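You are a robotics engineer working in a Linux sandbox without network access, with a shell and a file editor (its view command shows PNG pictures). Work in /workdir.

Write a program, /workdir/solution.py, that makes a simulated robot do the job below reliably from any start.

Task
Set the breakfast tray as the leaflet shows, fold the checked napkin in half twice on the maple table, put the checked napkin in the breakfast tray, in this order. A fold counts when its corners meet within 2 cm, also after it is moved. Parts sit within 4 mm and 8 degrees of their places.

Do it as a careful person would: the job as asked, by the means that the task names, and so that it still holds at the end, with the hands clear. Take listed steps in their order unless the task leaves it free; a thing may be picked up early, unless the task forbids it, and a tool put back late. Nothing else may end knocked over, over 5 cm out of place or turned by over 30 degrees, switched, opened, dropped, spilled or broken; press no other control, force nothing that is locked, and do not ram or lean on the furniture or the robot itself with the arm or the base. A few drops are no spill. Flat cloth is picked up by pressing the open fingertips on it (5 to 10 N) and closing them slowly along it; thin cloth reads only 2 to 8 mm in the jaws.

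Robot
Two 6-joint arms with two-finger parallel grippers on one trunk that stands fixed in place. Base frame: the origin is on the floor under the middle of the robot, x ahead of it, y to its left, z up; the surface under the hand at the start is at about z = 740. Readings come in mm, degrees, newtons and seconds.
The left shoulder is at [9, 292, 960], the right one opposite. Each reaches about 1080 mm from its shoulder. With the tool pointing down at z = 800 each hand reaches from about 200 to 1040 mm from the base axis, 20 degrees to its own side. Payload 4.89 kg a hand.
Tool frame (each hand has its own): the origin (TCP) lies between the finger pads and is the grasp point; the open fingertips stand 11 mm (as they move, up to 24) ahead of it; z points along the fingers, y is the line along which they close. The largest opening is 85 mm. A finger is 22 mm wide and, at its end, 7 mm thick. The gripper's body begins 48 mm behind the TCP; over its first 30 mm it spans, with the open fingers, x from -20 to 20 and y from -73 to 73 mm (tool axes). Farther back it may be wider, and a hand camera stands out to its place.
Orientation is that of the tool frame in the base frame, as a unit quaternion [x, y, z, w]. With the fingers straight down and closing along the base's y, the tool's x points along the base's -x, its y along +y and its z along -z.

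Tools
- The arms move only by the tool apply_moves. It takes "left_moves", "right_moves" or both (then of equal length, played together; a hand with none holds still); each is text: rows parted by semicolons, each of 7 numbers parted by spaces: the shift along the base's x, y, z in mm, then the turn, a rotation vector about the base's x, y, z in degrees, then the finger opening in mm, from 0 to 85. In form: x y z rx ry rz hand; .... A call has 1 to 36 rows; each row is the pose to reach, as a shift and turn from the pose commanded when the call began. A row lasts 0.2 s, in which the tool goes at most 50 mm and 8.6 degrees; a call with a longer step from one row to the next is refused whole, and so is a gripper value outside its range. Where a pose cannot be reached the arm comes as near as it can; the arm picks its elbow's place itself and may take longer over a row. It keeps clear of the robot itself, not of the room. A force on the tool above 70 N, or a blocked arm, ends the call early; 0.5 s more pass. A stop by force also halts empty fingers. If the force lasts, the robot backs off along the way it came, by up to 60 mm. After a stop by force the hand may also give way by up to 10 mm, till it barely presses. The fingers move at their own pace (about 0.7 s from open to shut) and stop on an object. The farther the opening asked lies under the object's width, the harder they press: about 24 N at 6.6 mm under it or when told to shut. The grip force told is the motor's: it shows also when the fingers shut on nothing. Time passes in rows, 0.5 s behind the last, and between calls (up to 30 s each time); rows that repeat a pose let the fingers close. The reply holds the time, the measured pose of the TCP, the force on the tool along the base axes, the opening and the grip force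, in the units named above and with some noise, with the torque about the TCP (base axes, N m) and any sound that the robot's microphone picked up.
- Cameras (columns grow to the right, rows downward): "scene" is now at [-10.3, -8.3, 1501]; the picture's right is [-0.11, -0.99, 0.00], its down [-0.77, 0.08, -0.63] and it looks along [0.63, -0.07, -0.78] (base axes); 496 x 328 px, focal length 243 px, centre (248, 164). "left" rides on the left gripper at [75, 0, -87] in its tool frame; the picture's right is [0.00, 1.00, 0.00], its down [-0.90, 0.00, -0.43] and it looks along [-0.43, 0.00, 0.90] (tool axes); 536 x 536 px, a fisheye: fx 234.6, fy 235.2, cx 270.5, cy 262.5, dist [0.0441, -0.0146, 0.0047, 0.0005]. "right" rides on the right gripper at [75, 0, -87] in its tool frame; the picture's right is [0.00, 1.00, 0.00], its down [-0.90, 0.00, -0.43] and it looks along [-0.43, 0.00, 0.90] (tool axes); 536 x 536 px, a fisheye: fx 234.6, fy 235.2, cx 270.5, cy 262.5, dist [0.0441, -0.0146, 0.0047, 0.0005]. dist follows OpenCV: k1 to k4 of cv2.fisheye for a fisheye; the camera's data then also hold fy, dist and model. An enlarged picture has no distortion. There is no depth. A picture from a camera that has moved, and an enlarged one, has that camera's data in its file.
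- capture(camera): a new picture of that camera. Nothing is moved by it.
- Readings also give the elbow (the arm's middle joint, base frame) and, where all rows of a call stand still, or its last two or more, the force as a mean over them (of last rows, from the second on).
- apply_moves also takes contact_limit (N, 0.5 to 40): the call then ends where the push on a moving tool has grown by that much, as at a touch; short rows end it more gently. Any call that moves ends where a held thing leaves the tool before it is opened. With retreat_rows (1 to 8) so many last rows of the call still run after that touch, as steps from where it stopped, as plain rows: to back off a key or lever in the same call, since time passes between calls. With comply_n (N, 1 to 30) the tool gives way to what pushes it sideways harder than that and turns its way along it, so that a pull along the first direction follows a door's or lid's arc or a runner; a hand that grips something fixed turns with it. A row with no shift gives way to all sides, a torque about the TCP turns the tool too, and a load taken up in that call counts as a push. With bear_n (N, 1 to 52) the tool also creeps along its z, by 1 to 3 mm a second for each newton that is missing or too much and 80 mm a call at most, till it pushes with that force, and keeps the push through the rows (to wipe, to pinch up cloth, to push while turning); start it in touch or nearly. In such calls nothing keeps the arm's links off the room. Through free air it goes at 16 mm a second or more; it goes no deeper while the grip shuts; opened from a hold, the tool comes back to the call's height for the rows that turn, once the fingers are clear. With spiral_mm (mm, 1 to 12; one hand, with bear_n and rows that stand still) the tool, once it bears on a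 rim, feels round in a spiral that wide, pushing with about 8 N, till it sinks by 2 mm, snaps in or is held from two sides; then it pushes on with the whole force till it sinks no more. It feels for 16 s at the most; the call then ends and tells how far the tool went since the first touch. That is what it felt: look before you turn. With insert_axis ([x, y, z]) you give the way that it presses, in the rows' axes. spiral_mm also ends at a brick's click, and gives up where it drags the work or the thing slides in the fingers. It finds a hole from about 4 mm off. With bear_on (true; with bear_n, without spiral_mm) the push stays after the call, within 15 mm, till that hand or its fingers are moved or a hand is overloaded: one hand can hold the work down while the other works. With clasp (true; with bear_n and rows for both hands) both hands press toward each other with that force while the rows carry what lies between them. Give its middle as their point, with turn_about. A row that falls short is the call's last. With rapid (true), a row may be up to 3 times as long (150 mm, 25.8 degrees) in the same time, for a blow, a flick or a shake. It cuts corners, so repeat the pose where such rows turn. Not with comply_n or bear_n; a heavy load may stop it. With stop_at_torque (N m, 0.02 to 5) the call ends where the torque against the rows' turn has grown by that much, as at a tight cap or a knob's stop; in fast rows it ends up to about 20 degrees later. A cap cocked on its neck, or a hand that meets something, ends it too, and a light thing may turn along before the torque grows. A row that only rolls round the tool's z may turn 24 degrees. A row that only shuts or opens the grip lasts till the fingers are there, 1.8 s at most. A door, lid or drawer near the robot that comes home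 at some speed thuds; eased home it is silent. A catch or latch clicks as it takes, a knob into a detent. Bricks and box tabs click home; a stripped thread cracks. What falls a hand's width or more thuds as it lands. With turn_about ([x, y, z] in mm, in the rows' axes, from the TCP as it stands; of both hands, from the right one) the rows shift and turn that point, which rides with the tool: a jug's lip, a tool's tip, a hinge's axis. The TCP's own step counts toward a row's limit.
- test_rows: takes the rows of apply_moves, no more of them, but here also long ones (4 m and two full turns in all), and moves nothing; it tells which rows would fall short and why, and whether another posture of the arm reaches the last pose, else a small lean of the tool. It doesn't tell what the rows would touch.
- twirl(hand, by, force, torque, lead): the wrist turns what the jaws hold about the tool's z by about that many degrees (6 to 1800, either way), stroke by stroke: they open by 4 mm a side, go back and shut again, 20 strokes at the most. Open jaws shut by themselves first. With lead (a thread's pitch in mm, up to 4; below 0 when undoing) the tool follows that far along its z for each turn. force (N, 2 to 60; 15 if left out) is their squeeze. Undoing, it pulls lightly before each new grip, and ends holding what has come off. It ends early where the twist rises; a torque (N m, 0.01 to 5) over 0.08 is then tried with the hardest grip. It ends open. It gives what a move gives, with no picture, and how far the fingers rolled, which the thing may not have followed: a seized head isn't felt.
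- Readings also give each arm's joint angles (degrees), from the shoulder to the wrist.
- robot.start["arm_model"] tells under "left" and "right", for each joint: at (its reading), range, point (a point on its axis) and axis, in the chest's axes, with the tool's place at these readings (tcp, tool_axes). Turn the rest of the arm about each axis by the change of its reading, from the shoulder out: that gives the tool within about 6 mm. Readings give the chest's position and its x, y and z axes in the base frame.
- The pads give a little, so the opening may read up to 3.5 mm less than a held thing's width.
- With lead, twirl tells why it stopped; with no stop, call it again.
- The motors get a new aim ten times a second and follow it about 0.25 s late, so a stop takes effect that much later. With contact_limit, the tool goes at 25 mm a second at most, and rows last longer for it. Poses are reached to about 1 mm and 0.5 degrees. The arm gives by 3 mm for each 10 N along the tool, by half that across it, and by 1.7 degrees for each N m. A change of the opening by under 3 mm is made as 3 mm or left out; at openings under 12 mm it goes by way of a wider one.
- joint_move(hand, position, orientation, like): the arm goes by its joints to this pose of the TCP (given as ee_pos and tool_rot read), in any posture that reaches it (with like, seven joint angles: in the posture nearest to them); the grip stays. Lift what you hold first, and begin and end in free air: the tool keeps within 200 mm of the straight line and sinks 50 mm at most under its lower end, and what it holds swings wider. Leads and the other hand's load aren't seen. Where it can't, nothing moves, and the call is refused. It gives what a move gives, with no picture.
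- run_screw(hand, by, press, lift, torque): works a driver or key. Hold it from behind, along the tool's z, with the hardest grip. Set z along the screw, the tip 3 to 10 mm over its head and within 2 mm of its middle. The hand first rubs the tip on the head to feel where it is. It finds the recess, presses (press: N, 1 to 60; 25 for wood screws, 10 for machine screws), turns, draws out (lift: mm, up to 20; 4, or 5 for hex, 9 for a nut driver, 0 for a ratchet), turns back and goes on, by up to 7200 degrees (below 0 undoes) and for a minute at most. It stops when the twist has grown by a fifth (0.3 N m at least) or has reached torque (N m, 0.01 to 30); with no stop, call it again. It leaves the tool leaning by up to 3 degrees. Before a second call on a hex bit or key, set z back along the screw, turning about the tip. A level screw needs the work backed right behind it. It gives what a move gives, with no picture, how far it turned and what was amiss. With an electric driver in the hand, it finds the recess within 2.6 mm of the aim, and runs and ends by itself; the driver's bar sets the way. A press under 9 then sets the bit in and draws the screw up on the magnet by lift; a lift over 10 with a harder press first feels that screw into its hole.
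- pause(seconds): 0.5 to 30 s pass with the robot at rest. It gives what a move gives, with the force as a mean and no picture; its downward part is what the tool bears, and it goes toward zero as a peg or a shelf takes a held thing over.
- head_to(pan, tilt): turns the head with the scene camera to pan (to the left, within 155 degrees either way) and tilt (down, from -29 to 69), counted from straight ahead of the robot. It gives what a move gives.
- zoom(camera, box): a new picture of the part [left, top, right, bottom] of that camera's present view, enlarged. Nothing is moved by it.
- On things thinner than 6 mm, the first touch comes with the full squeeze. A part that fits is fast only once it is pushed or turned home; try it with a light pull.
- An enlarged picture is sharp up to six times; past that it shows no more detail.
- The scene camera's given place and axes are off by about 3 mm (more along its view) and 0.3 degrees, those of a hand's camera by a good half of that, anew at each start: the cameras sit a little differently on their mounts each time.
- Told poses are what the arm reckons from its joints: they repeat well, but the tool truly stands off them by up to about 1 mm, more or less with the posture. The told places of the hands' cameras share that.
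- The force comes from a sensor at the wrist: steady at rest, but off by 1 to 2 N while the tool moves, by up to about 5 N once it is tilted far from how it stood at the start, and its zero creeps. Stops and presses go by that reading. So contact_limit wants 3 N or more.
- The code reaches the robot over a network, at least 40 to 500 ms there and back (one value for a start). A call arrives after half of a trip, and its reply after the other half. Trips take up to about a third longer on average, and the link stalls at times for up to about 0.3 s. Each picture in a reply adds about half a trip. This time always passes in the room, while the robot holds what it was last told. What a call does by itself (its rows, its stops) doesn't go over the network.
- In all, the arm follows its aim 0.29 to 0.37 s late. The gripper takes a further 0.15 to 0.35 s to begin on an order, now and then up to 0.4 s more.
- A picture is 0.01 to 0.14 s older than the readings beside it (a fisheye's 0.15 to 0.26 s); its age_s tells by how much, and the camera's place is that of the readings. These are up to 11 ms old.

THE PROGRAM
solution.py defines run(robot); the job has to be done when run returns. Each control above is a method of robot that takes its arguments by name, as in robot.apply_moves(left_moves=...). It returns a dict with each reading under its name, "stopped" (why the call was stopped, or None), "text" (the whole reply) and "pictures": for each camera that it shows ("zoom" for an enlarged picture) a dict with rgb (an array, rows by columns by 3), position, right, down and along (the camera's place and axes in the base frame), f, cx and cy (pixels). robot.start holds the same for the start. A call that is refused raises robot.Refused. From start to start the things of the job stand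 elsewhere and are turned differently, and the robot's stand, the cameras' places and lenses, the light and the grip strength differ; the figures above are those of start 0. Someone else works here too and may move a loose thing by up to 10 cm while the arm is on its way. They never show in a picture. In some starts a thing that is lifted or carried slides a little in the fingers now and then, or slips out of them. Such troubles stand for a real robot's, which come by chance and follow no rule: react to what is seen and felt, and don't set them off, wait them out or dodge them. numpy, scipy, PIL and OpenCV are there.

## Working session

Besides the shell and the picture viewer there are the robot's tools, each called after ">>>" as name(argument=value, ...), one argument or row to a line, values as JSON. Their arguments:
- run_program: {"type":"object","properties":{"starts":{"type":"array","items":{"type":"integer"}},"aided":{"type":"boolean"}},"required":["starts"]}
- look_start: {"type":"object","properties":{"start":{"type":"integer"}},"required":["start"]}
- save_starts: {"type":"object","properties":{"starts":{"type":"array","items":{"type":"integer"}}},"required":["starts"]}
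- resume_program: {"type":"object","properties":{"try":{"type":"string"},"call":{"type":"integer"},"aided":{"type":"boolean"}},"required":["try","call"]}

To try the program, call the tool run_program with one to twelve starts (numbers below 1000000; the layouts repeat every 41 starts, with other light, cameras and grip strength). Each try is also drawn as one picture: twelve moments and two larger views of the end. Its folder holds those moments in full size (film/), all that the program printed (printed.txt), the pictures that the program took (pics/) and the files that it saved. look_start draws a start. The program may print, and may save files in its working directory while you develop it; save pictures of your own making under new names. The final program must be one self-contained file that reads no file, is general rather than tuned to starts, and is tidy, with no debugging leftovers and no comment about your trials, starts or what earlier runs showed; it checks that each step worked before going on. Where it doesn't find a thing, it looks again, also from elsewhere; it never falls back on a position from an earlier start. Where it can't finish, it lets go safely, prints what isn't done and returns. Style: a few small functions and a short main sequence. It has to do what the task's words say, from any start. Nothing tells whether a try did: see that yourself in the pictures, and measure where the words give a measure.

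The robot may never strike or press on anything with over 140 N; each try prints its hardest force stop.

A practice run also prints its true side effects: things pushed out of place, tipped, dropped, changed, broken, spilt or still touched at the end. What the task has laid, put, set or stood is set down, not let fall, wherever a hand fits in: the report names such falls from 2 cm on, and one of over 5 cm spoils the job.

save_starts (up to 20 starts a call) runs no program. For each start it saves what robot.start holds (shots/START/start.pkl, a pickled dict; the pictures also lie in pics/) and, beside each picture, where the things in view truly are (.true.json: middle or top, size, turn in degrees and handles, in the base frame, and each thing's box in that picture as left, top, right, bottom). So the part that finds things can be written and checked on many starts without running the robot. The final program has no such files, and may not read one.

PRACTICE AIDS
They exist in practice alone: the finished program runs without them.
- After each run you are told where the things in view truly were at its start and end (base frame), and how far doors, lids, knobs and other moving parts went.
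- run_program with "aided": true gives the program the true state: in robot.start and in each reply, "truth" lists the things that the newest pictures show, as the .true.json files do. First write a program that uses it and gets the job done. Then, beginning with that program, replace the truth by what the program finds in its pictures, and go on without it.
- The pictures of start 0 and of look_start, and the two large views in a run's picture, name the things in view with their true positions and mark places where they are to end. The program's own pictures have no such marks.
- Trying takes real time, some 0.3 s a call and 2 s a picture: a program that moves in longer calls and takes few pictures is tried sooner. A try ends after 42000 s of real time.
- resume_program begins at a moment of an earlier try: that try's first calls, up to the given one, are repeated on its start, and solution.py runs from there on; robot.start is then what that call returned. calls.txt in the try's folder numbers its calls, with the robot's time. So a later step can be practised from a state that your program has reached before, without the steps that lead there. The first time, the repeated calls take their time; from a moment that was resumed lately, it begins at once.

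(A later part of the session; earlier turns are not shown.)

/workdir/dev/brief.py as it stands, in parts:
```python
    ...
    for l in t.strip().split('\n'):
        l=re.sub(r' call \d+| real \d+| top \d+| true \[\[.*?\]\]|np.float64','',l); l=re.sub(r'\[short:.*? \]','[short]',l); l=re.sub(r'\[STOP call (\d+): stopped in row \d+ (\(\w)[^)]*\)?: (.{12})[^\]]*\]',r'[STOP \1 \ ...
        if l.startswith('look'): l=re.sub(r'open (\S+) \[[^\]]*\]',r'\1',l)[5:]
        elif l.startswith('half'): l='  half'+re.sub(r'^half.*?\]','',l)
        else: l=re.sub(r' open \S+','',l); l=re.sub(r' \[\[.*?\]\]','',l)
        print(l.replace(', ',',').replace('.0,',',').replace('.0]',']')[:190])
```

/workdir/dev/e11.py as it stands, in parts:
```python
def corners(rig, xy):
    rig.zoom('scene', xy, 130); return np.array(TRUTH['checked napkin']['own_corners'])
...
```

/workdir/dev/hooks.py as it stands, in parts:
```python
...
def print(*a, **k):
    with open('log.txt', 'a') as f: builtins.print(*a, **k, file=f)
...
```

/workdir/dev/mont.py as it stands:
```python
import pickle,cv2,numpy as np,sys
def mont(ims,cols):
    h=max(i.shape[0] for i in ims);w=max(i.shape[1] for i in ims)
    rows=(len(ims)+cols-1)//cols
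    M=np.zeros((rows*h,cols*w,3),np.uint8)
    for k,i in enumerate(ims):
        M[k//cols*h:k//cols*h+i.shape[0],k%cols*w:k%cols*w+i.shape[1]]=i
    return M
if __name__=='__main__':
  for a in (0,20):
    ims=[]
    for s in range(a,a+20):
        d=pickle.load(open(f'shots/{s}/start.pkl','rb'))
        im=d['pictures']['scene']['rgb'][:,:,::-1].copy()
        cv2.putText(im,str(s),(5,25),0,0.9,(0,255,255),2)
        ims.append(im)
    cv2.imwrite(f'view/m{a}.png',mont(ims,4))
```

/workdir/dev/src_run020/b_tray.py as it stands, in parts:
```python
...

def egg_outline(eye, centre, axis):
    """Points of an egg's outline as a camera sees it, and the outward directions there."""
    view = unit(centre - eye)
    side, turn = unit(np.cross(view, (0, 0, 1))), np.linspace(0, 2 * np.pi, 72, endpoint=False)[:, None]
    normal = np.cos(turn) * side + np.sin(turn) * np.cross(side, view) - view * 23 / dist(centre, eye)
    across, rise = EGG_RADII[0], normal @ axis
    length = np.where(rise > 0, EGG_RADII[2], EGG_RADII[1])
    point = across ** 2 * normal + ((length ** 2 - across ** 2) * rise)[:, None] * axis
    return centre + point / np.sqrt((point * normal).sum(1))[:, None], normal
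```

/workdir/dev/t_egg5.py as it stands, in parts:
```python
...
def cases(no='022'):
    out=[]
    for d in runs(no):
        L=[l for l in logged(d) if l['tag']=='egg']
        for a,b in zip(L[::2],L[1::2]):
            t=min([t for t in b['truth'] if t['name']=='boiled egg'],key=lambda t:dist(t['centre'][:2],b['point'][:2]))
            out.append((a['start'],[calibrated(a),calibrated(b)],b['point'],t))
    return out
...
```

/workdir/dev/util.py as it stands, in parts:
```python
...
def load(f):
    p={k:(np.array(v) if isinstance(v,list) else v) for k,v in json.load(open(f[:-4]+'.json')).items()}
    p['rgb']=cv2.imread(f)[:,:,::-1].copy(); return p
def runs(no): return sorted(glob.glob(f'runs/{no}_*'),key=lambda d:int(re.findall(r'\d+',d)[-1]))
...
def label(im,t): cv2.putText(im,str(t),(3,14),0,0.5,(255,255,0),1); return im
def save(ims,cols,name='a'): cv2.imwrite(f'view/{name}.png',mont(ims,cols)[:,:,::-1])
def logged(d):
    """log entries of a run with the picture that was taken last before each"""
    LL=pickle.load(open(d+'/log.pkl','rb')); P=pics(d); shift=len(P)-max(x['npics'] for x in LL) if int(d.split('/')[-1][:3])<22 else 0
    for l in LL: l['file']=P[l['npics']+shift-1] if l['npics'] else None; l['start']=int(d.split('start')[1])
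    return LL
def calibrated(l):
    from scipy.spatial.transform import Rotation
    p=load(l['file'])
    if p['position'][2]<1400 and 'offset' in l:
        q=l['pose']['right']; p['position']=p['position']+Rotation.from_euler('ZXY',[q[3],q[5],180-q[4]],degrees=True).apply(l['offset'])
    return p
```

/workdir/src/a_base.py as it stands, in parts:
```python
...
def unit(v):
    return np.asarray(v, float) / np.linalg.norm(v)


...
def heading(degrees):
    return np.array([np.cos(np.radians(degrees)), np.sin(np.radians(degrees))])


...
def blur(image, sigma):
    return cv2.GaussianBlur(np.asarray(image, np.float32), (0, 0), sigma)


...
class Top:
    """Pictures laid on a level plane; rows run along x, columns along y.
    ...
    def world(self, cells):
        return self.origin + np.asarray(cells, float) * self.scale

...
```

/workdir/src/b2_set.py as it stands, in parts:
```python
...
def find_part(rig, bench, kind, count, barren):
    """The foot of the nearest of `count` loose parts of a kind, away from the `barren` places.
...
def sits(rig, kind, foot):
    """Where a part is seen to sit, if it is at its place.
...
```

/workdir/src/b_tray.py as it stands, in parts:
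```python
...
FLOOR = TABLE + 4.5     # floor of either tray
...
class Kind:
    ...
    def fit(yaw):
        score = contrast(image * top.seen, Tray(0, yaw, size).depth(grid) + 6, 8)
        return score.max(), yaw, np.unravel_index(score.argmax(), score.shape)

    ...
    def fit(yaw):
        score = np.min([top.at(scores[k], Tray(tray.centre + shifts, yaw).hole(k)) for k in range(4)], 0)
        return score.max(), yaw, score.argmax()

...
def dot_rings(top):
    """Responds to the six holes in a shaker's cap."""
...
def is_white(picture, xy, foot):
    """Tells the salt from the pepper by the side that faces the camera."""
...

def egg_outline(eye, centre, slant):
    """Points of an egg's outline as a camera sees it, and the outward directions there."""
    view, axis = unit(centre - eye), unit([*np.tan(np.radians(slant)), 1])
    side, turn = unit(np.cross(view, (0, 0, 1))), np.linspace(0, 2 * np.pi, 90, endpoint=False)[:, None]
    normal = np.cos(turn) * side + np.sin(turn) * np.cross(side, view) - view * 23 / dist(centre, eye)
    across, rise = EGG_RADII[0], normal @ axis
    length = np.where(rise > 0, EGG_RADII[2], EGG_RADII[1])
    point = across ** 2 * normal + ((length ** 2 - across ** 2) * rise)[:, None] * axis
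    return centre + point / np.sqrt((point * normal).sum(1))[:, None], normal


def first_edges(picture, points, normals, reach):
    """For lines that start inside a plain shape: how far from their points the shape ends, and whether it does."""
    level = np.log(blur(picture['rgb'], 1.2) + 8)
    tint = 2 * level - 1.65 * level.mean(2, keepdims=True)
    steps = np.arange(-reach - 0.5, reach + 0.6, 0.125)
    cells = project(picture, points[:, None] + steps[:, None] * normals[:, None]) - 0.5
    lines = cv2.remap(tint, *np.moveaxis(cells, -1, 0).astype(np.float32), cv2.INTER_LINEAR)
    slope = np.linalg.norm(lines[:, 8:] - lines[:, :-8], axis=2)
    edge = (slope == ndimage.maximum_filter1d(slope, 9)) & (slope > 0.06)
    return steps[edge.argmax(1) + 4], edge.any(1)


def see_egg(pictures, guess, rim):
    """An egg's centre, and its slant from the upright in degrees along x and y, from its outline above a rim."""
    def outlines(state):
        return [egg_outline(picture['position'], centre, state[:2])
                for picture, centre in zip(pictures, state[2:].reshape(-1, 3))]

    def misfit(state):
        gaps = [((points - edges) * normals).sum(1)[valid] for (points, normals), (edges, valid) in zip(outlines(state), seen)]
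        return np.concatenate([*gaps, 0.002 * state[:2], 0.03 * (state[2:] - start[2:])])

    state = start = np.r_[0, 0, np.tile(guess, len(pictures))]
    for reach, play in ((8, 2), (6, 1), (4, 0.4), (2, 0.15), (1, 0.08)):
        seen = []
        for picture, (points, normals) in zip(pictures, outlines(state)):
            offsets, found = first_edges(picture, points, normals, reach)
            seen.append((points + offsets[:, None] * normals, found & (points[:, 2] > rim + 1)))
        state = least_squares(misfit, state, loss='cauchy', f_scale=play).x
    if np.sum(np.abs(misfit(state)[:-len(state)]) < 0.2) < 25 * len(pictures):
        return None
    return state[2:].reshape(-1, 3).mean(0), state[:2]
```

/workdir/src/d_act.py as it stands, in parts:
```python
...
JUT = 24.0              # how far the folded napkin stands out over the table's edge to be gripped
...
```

View /workdir/view/a.png

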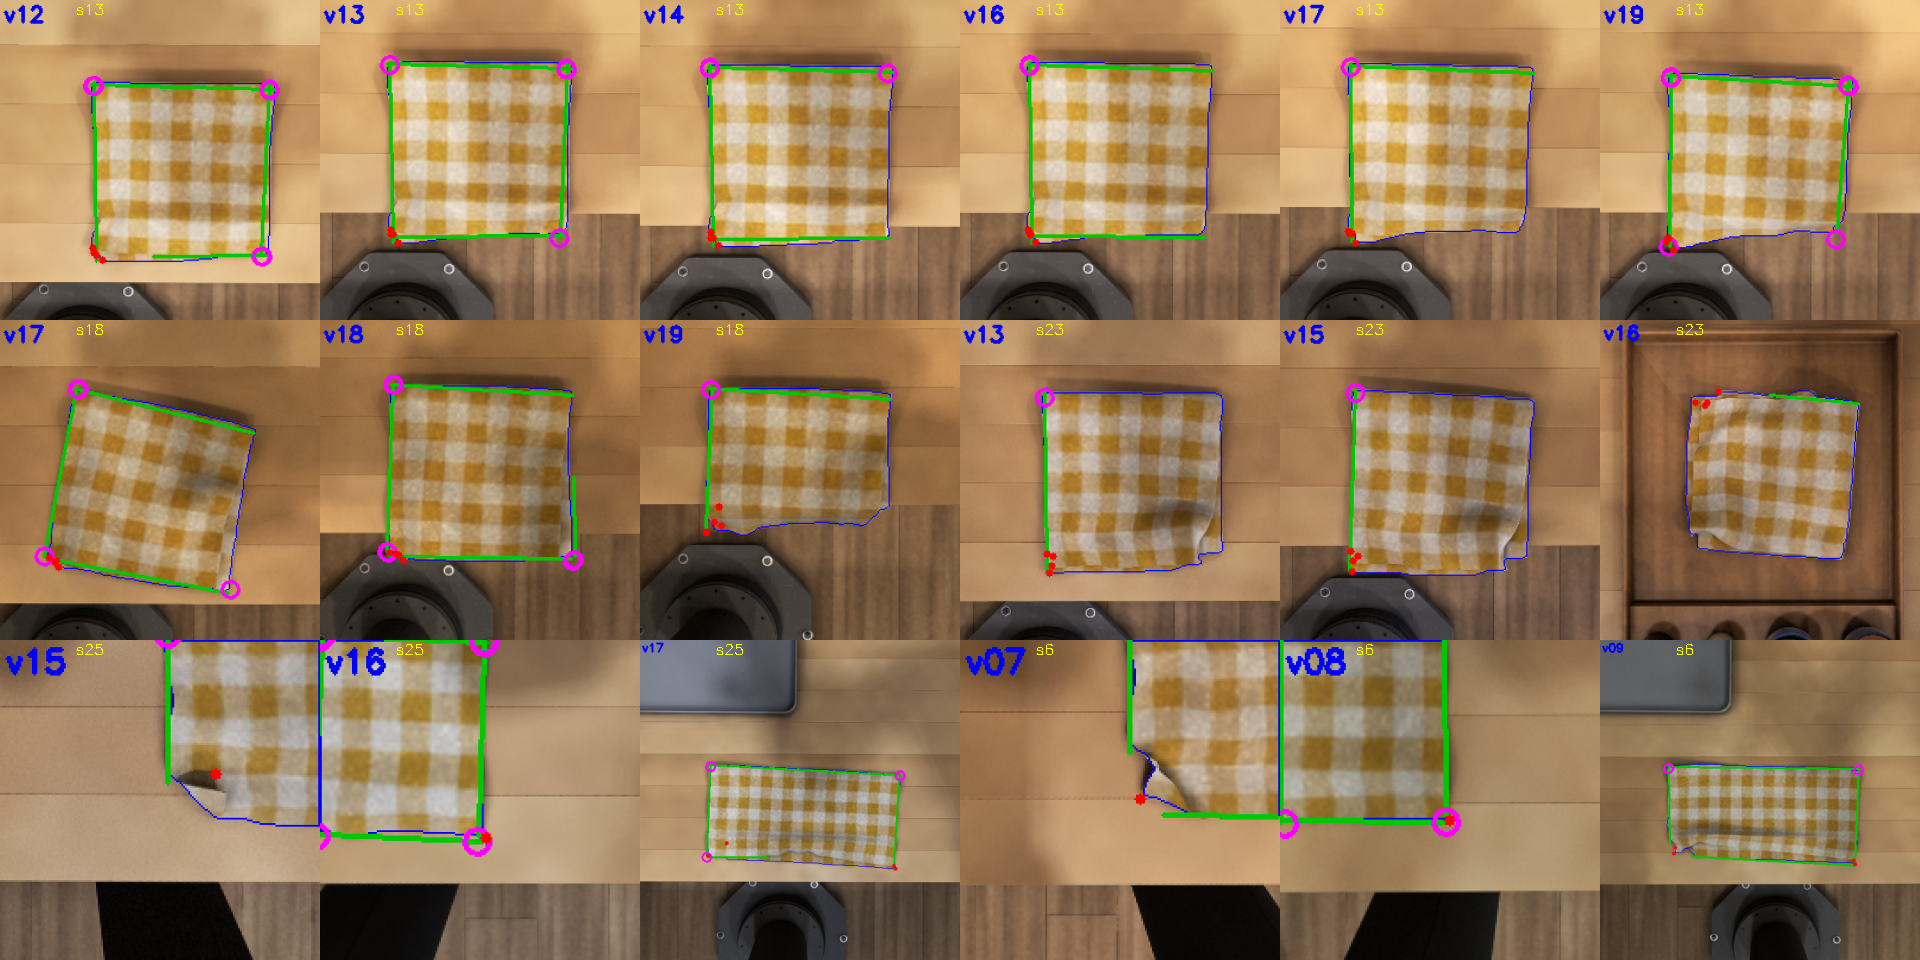

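```bash
cd /workdir
grep -h -o -E 'hold [0-9]+>[0-9]+(/[0-9]+)? c1[^w]*' runs/017_*/log.txt | wc -l; head -c 900 runs/017_start0/log.txt; echo; head -c 700 runs/010_start2/log.txt
```

```text
44

look v0 call 8 t 6 real 28 open 0.2 top 66 [113, 19, 142, 134, 118, 123] pinch [6.0] trail right
look v1 call 23 t 31 real 308 open 0.4 top 41 [117, 72, 165, 168, 88, 236] pinch [6.8, 3.2] hold 153>153/153 c1 turn 116/-64 w [2.8, 2.0]
look v2 call 40 t 58 real 597 open 0.44 top 30 [104, 123, 228, 164, 157, 253] pinch [3.6, 2.0] hold 210>218/249 c1 turn 2/2 w [2.0, 2.0]
look v3 call 58 t 85 real 857 open 0.58 top 31 [287, 113, 257, 113, 315, 272] pinch [2.0, 2.0] hold 259>263/263 c2 turn -3/-3 w [2.0, 2.0]
half v5 call 68 t 104 real 1000 open 0.63 top 120 [292, 190, 288, 193, 355, 340] seen [[35.0, 136.0], [38.0, -155.0]] true [[207, 144, 91], [206, -148, 90], [38, -155, 1], [37, 133, 1]] FOLD 21.0
check v6 call 77 t 114 real 1112 open 0.52 top 15 [290, 9, 290, 5, 288, 292] box [297, 146] stray 5 [[-2, 144, 2], [4, -146, 2], [-5, -144, 1], [3, 146, 1]] [short: left : row 2, 3, 4 (row 2: 
variant 1
heap v0 call 7 t 6 real 28 open 0.21 top 75 [147, 4, 183, 126, 147, 181] pinch [8.4] [1]
look v1 call 20 t 31 real 304 open 0.22 top 42 [127, 70, 201, 133, 70, 260] pinch [2.0] [1]
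look v2 call 33 t 55 real 472 open 0.53 top 40 [228, 280, 160, 128, 179, 342] pinch [7.2, 1.6] [1, 1] hold 145 c0 turn 158/-22 w [2.0, 1.6]
look v3 call 49 t 82 real 692 open 0.57 top 37 [229, 213, 145, 211, 305, 247] pinch [2.0, 2.0] [1, 0] hold 263 c2 turn -8/-8 w [2.0, 1.6]
half v5 call 59 t 101 real 885 open 0.5 top 126 [177, 180, 149, 242, 230, 279] w [2.0, 1.6] seen [None, [18.0, -125.0]] true [[106.0, 44.0, 1.0], [41.0, -122.0, 29.0], [204.0, -142.0, 94.0], [191.0, 99.0, 110.0]]
half v7 call 64 t 
```

```bash
cd /workdir; cat > dev/t_pairs.py <<'EOF'
import sys; sys.path.insert(0,'dev')
from util import *
# before/after views of two-hand holds: t_pairs.py corners lo hi runs...
c,lo,hi=sys.argv[1],int(sys.argv[2]),int(sys.argv[3]); ims=[]
for no in sys.argv[4:]:
    for d in runs(no):
        L=[l for l in open(d+'/log.txt').read().split('\n') if l.startswith('look')]
        for a,b in zip(L,L[1:]):
            m=re.search(r'hold (\d+)>(\d+)/(\d+) c(\d) turn (-?\d+)/(-?\d+)',a)
            if m and m[4]==c and lo<=int(m[3])<=hi and 'trail' not in a:
                for l,t in ((a,f'{no}/{d.split("start")[1]} {m[1]} t{m[5]}/{m[6]}'),(b,re.search(r'open \S+',b)[0])):
                    k=int(re.search(r' v(\d+)',l)[1]); im=cv2.resize(cv2.imread(f'{d}/v{k:02d}.png')[:,:,::-1],(240,240),interpolation=cv2.INTER_AREA); cv2.putText(im,t,(3,232),0,0.5,(255,255,0),1); ims.append(im)
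print(len(ims)//2); save(ims[:56],8)
EOF
python dev/t_pairs.py 1 100 230 017 023
```

```text
14
```

View /workdir/view/a.png

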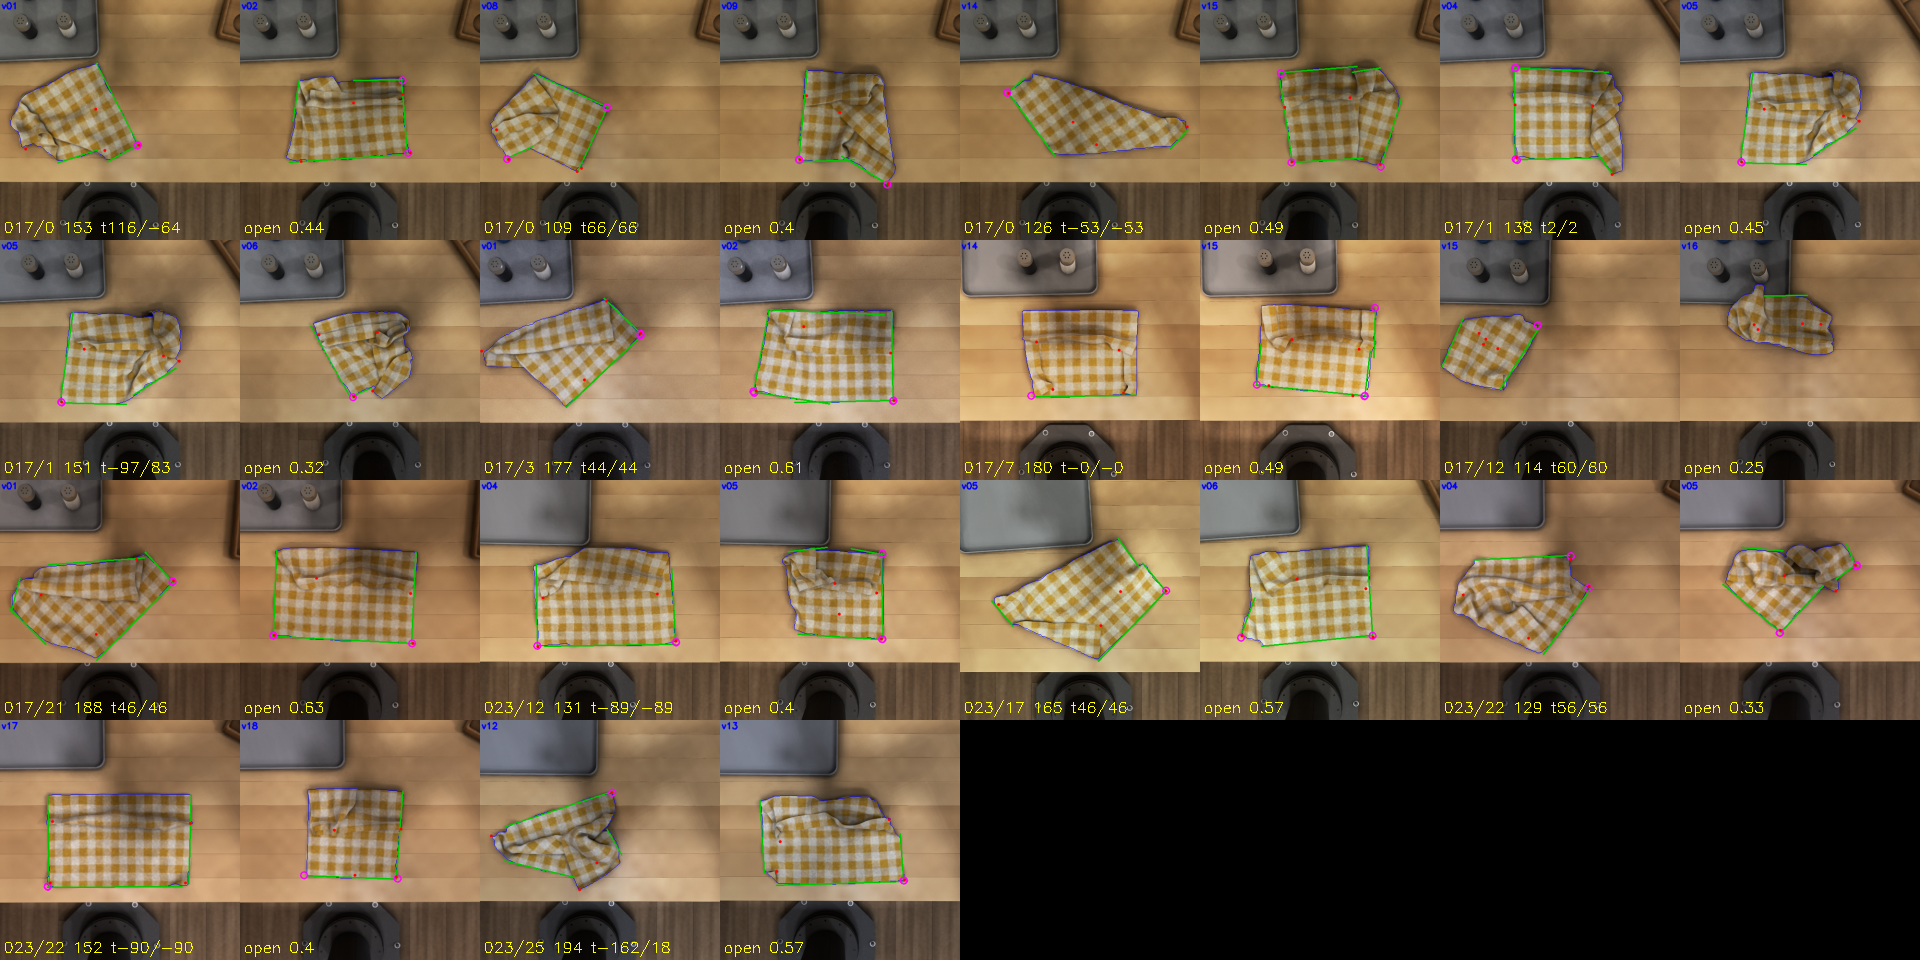

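```bash
cd /workdir
for s in 6 12 13 16 17 18 20 22 25; do echo "== $s"; grep -E '^(egg|salt|pepper|    egg)' runs/023_start$s/log.txt | sed -E 's/found [^ ]+ //; s/ c[0-9]+ / /; s/False //; s/stopped in row//; s/\(right hand\): the held thing left the tool[^]]*/SLIP/' | awk '/^    egg/{printf " | %s/%s", $4, $6; next} /STOP|MISS|NOT|AGAIN/{printf "\n%s", $0; next} {printf "\n%s %s", substr($0,1,11), ""}' | cut -c1-200 | tr '\n' ';'; echo; done
cat > dev/t_salt.py <<'EOF'
import sys; sys.path.insert(0,'dev')
from util import *
exec(open('src/a_base.py').read()); exec(open('src/b_tray.py').read())
L=[l for l in logged('runs/023_start3') if l['tag']=='glance'][-4:]; ims=[]
for l in L:
    p=calibrated(l); foot=np.r_[l['point'][:2],FLOOR]; top=Top([p],foot,61,FLOOR+56.5,0.5); sc=dot_rings(top)
    xy=top.world(np.unravel_index(sc.argmax(),sc.shape)); print(l['t'],l['point'].round(),sc.max().round(3),(xy-foot[:2]).round(1),is_white(p,xy,FLOOR),[t['centre'] for t in l['truth'] if 'salt' in t['name']])
    ims.append(cv2.resize(p['rgb'],(400,400)))
save(ims,4)
EOF
python dev/t_salt.py
```

```text
== 6
;egg cu t51  ;egg cu t80  ;egg    t109  | 8.9/9 | 5.4/5;egg    t166  | 10.7/11 | 6.5/7;salt s t225 ;pepper t253 ;
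== 12
;egg cu t46  ;egg cu t72  ;egg    t98   | 6.2/7;egg    t131  | 6.7/7 | 3.0/3;salt s t185 ;pepper t210 ;
== 13
;egg cu t55  ;egg cu t88  ;egg    t120  | 8.2/9 | 3.4/4;egg    t184  | 12.2/12 | 4.3/4;salt s t247 ;pepper t277 tilt 0 see [1.5,0.3] w 24.4 MISS;pepper t296 ;
== 16
;egg cu t88  ;egg cu t123 ;egg    t154 tilt 4 see [-0.4,-0.3] w 41.5  [STOP call 93:  5 SLIP] w 36.0 seat [-0.4,-0.2] [1,0.2] rel None;egg    t181 tilt 4 see [-0.9,-4.4] w 47.1 MISS;egg    t199 tilt 4 see [-0.6,-4] w 46.8 MISS;egg    t215  | 36.2/35 | 8.9/9 | 5.3/6;egg    t307  | 11.1/11 | 3.8/4;salt s t372 ;pepper t404 ;
== 17
;egg cu t49  ;egg cu t76  ;egg    t103  | 10.2/10 | 3.2/3;egg    t159  | 28.3/28 | 7.3/7 | 5.7/7;salt s t237 ;pepper t263 ;
== 18
;egg cu t57 tilt 0 see [0.8,-1] w 48.4  [STOP call 53:  5 SLIP] w 43.6 seat [0.6,0.6] False;egg cu t80  ;egg cu t104 ;egg    t129  | 9.2/9 | 2.6/3;egg    t179 tilt 15 see [0.9,0.1] w 41.6  [STOP call 139:  6 SLIP] w 35.6 seat [0.2,-0.1] [2,-0.2] rel None;egg    t199 tilt 0 see [0.6,4] w 46.8 MISS;egg    t212 tilt 0 see [0.8,4.1] w 46.4 MISS;egg    t224  | 89.5/99 | 17.4/151 | 4.2/162;salt s t298 ;pepper t321 ;
== 20
;egg cu t48  ;egg cu t76  ;egg    t103  | 10.8/10 | 4.9/4;egg    t159  | 12.5/12 | 3.3/3;salt s t213 ;pepper t241 ;
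== 22
;egg cu t43  ;egg cu t70  ;egg    t96   | 13.5/13 | 6.8/7;egg    t150  | 17.0/17 | 6.8/7;salt s t206 tilt 0 see [0.2,1] w 29.6  w 29.6 seat [-0.5,-0.9] [STOP call 158:  2 (right hand): it sank and bears again, or is held fro] high [0.7,-0.3,1.4]  sits [0.8,-0.1];pepper t239 ;
== 25
;egg cu t40  ;egg cu t65  ;egg    t89   | 8.8/9 | 8.2/8 | 3.5/4;egg    t157  | 9.3/9 | 6.8/7;salt s t207 ;pepper t232 ;
317.5 [1016. -297.  784.] 0.211 [32.5 45. ] False [[889.0, -501.0, 773.0]]
343.4 [ 883. -499.  788.] 0.728 [ 6.5 -2.5] True [[889.0, -501.0, 773.0]]
355.6 [ 972. -530.  757.] 0.01 [-38.   15.5] True [[951.0, -506.0, 888.0]]
371.3 [ 970. -533.  788.] 0.599 [0.  0.5] False [[969.0, -532.0, 773.0]]
```

```bash
cd /workdir
python - <<'EOF'
import sys; sys.path.insert(0,'dev')
from util import *
ims=[]
for s,t0,t1 in ((16,150,262),(18,178,290),(3,300,380)):
    for l in logged(f'runs/023_start{s}'):
        if l['tag'] in('glance','egg') and t0<l['t']<t1:
            e=[(t['centre'],t.get('tilt'),t.get('yaw')) for t in l['truth'] if t['name']==('boiled egg' if s!=3 else 'small salt shaker')]
            print(s,l['t'],l['tag'],l['point'].round(),e)
            ims.append(label(cv2.resize(load(l['file'])['rgb'],(260,260)),f"{s} {l['t']}"))
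save(ims,7)
EOF
```

```text
16 150.3 glance [ 642. -320.  788.] [([833.0, 131.0, 772.0], 3, -95.0), ([826.0, 51.0, 772.0], 3, -95.0)]
16 157.7 glance [817.  54. 769.] [([833.0, 131.0, 772.0], 3, -95.0), ([826.0, 51.0, 772.0], 3, -95.0)]
16 171.8 glance [ 707. -328.  788.] [([833.0, 131.0, 772.0], 3, -95.0), ([825.0, 54.0, 772.0], 43, -103.0)]
16 184.8 glance [817.  54. 769.] [([833.0, 131.0, 772.0], 3, -95.0), ([825.0, 54.0, 772.0], 43, -103.0)]
16 201.2 glance [817.  51. 769.] [([833.0, 125.0, 772.0], 3, -95.0), ([825.0, 51.0, 771.0], 43, -104.0)]
16 217.4 glance [818.  49. 769.] [([834.0, 123.0, 772.0], 3, -95.0), ([826.0, 49.0, 772.0], 43, -105.0)]
16 231.5 glance [ 707. -328.  788.] [([835.0, 123.0, 772.0], 3, -95.0), ([704.0, -328.0, 926.0], 44, -163.0)]
16 244.5 egg [ 708. -328.  794.] [([835.0, 123.0, 772.0], 3, -95.0), ([710.0, -326.0, 795.0], 35, -162.0)]
16 249.4 egg [ 708. -328.  794.] [([835.0, 123.0, 772.0], 3, -95.0), ([710.0, -326.0, 795.0], 35, -162.0)]
18 181.5 glance [818. 140. 769.] [([820.0, 135.0, 772.0], 3, -87.0), ([720.0, -376.0, 797.0], 3, -116.0)]
18 192.5 glance [ 667. -345.  788.] [([776.0, 59.0, 764.0], 100, 12.0), ([720.0, -376.0, 797.0], 3, -116.0)]
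18 201.8 glance [759.  57. 769.] [([776.0, 59.0, 764.0], 100, 12.0), ([720.0, -376.0, 797.0], 3, -116.0)]
18 213.9 glance [759.  58. 769.] [([775.0, 60.0, 764.0], 100, 11.0), ([720.0, -376.0, 797.0], 3, -116.0)]
18 226.2 glance [758.  60. 769.] [([775.0, 61.0, 764.0], 100, 10.0), ([720.0, -376.0, 797.0], 3, -116.0)]
18 237.7 glance [ 667. -345.  788.] [([665.0, -345.0, 917.0], 100, -53.0), ([720.0, -376.0, 797.0], 3, -116.0)]
18 246.8 egg [ 668. -345.  794.] [([666.0, -345.0, 802.0], 99, -52.0), ([720.0, -376.0, 797.0], 3, -116.0)]
18 250.2 egg [ 668. -345.  794.] [([666.0, -345.0, 802.0], 99, -52.0), ([720.0, -376.0, 797.0], 3, -116.0)]
18 270.7 egg [ 668. -345.  794.] [([667.0, -344.0, 795.0], 151, 6.0), ([720.0, -376.0, 797.0], 3, -116.0)]
18 274.1 egg [ 668. -345.  794.] [([667.0, -344.0, 795.0], 151, 6.0), ([720.0, -376.0, 797.0], 3, -116.0)]
3 317.5 glance [1016. -297.  784.] [([889.0, -501.0, 773.0], 0, -169.0)]
3 343.4 glance [ 883. -499.  788.] [([889.0, -501.0, 773.0], 0, -169.0)]
3 355.6 glance [ 972. -530.  757.] [([951.0, -506.0, 888.0], 0, 149.0)]
3 371.3 glance [ 970. -533.  788.] [([969.0, -532.0, 773.0], 0, 147.0)]
```

View /workdir/view/a.png

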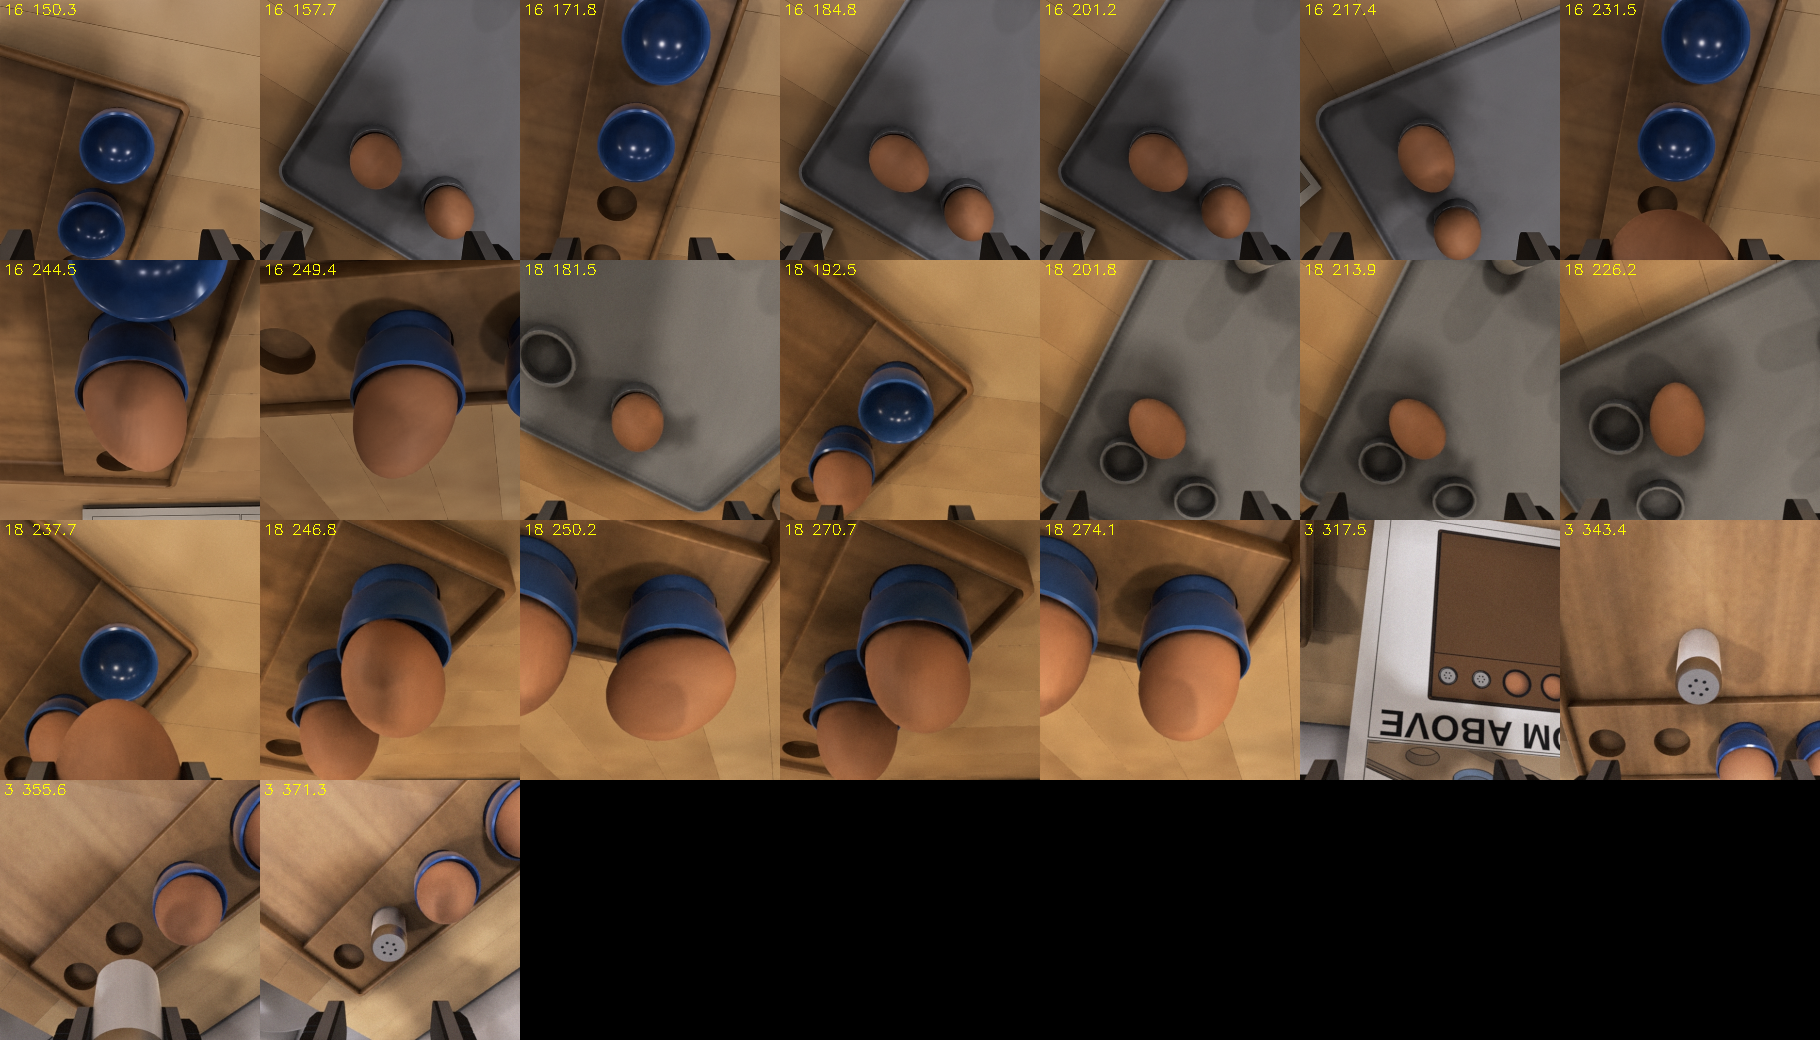

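```bash
cd /workdir
python - <<'EOF'
import sys; sys.path.insert(0,'dev')
from util import *
np.set_printoptions(suppress=True,linewidth=200)
for d in runs('020')+runs('021')+['runs/023_start13','runs/023_start18','runs/023_start23']:
    if not os.path.exists(d+'/log.pkl'): continue
    L=[l for l in pickle.load(open(d+'/log.pkl','rb')) if l['N']]
    k=[i for i,l in enumerate(L) if l['tag']=='half' and L[i-1]['tag']=='scooped']
    if not k: print(d,[l['tag'] for l in L]); continue
    k=k[0]; C0=np.array(L[k]['N']['own_corners']); low=C0[:,2]<790; o=np.r_[C0[low,:2].mean(0),740]
    print(d,'low',np.flatnonzero(low))
    for l in L[k-2:k+7]:
        C=np.array(l['N']['own_corners']); 
        if l['tag']=='scooped' and l is L[k-1]: print('   scooped rel fingers',(C[~low]-np.r_[l['pose']['left'][:3]]).round().tolist()); continue
        if l is L[k-2]: continue
        oo=o if l in (L[k],L[k+1]) else np.r_[C[low,:2].mean(0),740]
        print('  ',l['tag'],'bottom',(C[low]-oo).round().astype(int).tolist(),'top',(C[~low]-oo).round().astype(int).tolist(), (l['pose']['left'][:3]-o).round() if l is L[k] else '')
EOF
```

```text
runs/020_start21 ['check', 'check', 'check', 'scooped', 'hanging', 'half', 'over', 'check', 'check', 'scooped', 'check']
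runs/021_start21 low [2 3]
   scooped rel fingers [[5.0, -1.0, -3.0], [11.0, -3.0, -5.0]]
   half bottom [[0, 0, 11], [0, 0, 1]] top [[192, 6, 139], [190, 0, 141]] [191.  12. 142.]
   check bottom [[-2, 0, 5], [0, 2, 1]] top [[-8, 2, 9], [-12, 0, 5]] 
   check bottom [[0, -1, 4], [0, 1, 0]] top [[-8, 3, 7], [-10, 0, 3]] 
   scooped bottom [[0, 0, 11], [0, 0, 10]] top [[-8, 6, 19], [-10, 4, 17]] 
   check bottom [[2, -2, 15], [-2, 2, 16]] top [[-4, -2, 21], [-7, -4, 16]] 
runs/023_start13 low [0 3]
   scooped rel fingers [[13.0, 3.0, -8.0], [5.0, 8.0, -7.0]]
   half bottom [[0, 0, 2], [0, 0, 1]] top [[208, 16, 134], [208, 24, 130]] [208.  28. 143.]
   check bottom [[4, 2, 2], [2, 0, 1]] top [[-2, -4, 14], [8, 4, 12]] 
   check bottom [[0, 1, -1], [0, -1, -2]] top [[-7, -5, 7], [4, 1, 8]] 
   check bottom [[0, 1, 2], [0, -1, 1]] top [[-6, -5, 11], [5, 1, 10]] 
   check bottom [[0, 0, 3], [0, 0, 1]] top [[-5, -6, 12], [5, 2, 10]] 
   check bottom [[0, 0, -1], [0, 0, -2]] top [[-6, -4, 6], [4, 2, 7]] 
   check bottom [[0, 1, -6], [0, -1, -8]] top [[-8, -4, -1], [2, 2, 3]] 
runs/023_start18 low [0 3]
   scooped rel fingers [[10.0, -1.0, -4.0], [3.0, 1.0, -2.0]]
   half bottom [[-2, -2, 4], [2, 2, 1]] top [[195, -14, 141], [195, -8, 139]] [195.  -4. 142.]
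   check bottom [[-3, 2, 3], [1, 5, 1]] top [[2, 4, 2], [5, 10, 7]] 
   check bottom [[-2, -2, -5], [2, 2, -6]] top [[3, 4, -4], [4, 10, 4]] 
   check bottom [[-8, -1, -44], [8, 1, -45]] top [[-5, 5, -37], [-14, 12, -31]] 
   check bottom [[-8, -1, -44], [8, 1, -45]] top [[-5, 5, -37], [-14, 12, -31]] 
   look bottom [[-3, 2, 5], [3, -2, 2]] top [[-30, 1, 1], [-23, -1, 12]] 
   look bottom [[-1, 3, 8], [1, -3, 2]] top [[-104, -27, 1], [-104, -34, 9]] 
runs/023_start23 low [0 3]
   scooped rel fingers [[3.0, -1.0, -0.0], [10.0, -5.0, -2.0]]
   half bottom [[0, 4, 1], [0, -4, 13]] top [[188, 20, 139], [188, 14, 143]] [188.  24. 141.]
   check bottom [[0, 10, 1], [-2, 4, 8]] top [[-10, 6, 11], [-16, 8, 11]] 
   check bottom [[2, 3, 1], [-2, -3, 6]] top [[-10, 0, 9], [-16, 1, 8]] 
   check bottom [[2, 3, 1], [-2, -3, 6]] top [[-6, 1, 8], [-15, 2, 7]] 
   scooped bottom [[2, 4, 0], [-2, -4, 8]] top [[-6, 0, 13], [-14, -1, 15]] 
   check bottom [[5, -6, 7], [-5, 6, 17]] top [[-8, 8, 20], [-5, 16, 26]] 
```

```bash
cd /workdir
python - <<'EOF'
s=open('src/b_tray.py').read()
s=s.replace('''def egg_outline(eye, centre, slant):
    """Points of an egg's outline as a camera sees it, and the outward directions there."""
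    view, axis = unit(centre - eye), unit([*np.tan(np.radians(slant)), 1])
''','''def egg_outline(eye, centre, axis):
    """Points of an egg's outline as a camera sees it, and the outward directions there."""
    view = unit(centre - eye)
''')
s=s.replace('''def first_edges(picture, points, normals, reach):
    """For lines that start inside a plain shape: how far from their points the shape ends, and whether it does."""
    level = np.log(blur(picture['rgb'], 1.2) + 8)
    tint = 2 * level - 1.65 * level.mean(2, keepdims=True)
''','''def first_edges(picture, tint, points, normals, reach):
    """For lines that start inside a plain shape: how far from their points the shape ends, and whether it does."""
''')
a=s.index('def see_egg(')
s=s[:a]+'''def fit_egg(pictures, tints, guess, axis, rim):
    """Fit an egg's outline above a rim; tells the share of it that lies on edges, the egg's centre and its axis."""
    def outlines(state):
        return [egg_outline(picture['position'], centre, unit(state[:3]))
                for picture, centre in zip(pictures, state[3:].reshape(-1, 3))]

    def misfit(state):
        gaps = [((points - edges) * normals).sum(1)[valid] for (points, normals), (edges, valid) in zip(outlines(state), seen)]
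        return np.concatenate([*gaps, 0.1 * (state[:3] - start[:3]), 0.03 * (state[3:] - start[3:])])

    state = start = np.r_[axis, np.tile(guess, len(pictures))]
    for reach, play in ((8, 2), (6, 1), (4, 0.4), (2, 0.15), (1, 0.08)):
        seen, count = [], 0
        for picture, tint, (points, normals) in zip(pictures, tints, outlines(state)):
            offsets, found = first_edges(picture, tint, points, normals, reach)
            seen.append((points + offsets[:, None] * normals, found & (points[:, 2] > rim + 1)))
            count += np.sum(points[:, 2] > rim + 1)
        state = least_squares(misfit, state, loss='cauchy', f_scale=play, max_nfev=25).x
    return np.sum(np.abs(misfit(state)[:-len(state)]) < 0.15) / max(count, 80), state[3:].reshape(-1, 3).mean(0), unit(state[:3])


def see_egg(pictures, guess, rim):
    """The centre of an egg in its cup, and its slant from the upright in degrees along x and y."""
    levels = [np.log(blur(picture['rgb'], 1.2) + 8) for picture in pictures]
    tints = [2 * level - 1.65 * level.mean(2, keepdims=True) for level in levels]
    starts = [(0, (0, 0, 1)), (6, (0, 0, -1))]
    starts += [(rise, (*(side * heading(a)), up)) for rise, side, up in ((0, 0.3, 0.95), (8, 1, 0)) for a in range(0, 360, 60)]
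    fits = []
    for rise, axis in starts:
        fits.append(fit_egg(pictures, tints, guess + (0, 0, rise), axis, rim))
        share, centre, axis = max(fits, key=lambda fit: fit[0])
        if share > 0.9 and len(fits) > 1:
            break
    return (centre, unit(axis[:2]) * np.degrees(np.arccos(axis[2]))) if share > 0.5 else None
'''
open('src/b_tray.py','w').write(s)
EOF
cat > dev/t_egg6.py <<'EOF'
import sys,time,os; os.environ['OMP_NUM_THREADS']='1'; sys.path.insert(0,'dev')
from t_egg5 import *
from multiprocessing import Pool
C=cases('022')+cases('023'); _f=fit_egg; F=[]
def fit_egg(*a): F.append(_f(*a)); return F[-1]
def one(i):
    s,P,g,t=C[i]; F.clear(); t0=time.process_time(); r=see_egg(P,g,788)
    return s,t['tilt'],r and round(float(np.hypot(*r[1])),1),[(round(f[0],2),round(np.degrees(np.arccos(f[2][2])))) for f in F],time.process_time()-t0
R=Pool().map(one,range(len(C)))
for s,t,a,f,dt in R:
    if a is None or abs(a-t)>1.0 or t>40: print(s,t,a,str(f).replace('np.float64','').replace(' ','')[:200])
E=np.array([a-t for s,t,a,f,dt in R if a is not None]); print(len(R),len(E),np.median(E),np.std(np.clip(E,-3,3)),'time',np.mean([r[4] for r in R]),'fits',np.mean([len(r[3]) for r in R]))
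print(np.percentile([max(x[0] for x in r[3]) for r in R],[0,5,25,50,75]).round(2).tolist(), 'flipped', np.percentile([r[3][1][0] for r in R if r[1]<40],[50,90,100]).round(2).tolist())
EOF
nproc; time python dev/t_egg6.py
```

```text
2
3 9 6.9 []
3 7 5.6 []
3 7 5.9 []
11 7 5.8 []
14 2 3.2 []
20 35 36.1 []
3 14 12.8 []
17 7 5.7 []
18 99 98.8 []
18 151 146.9 []
18 162 157.1 []
132 132 0.0 0.6650924078107164 time 1.2450063775 fits 0.0Traceback (most recent call last):
  File "/workdir/dev/t_egg6.py", line 13, in <module>
    print(np.percentile([max(x[0] for x in r[3]) for r in R],[0,5,25,50,75]).round(2).tolist(), 'flipped', np.percentile([r[3][1][0] for r in R if r[1]<40],[50,90,100]).round(2).tolist())
                         ~~~^^^^^^^^^^^^^^^^^^^^
ValueError: max() iterable argument is empty

real	1m30.053s
user	2m46.573s
sys	0m0.793s
```

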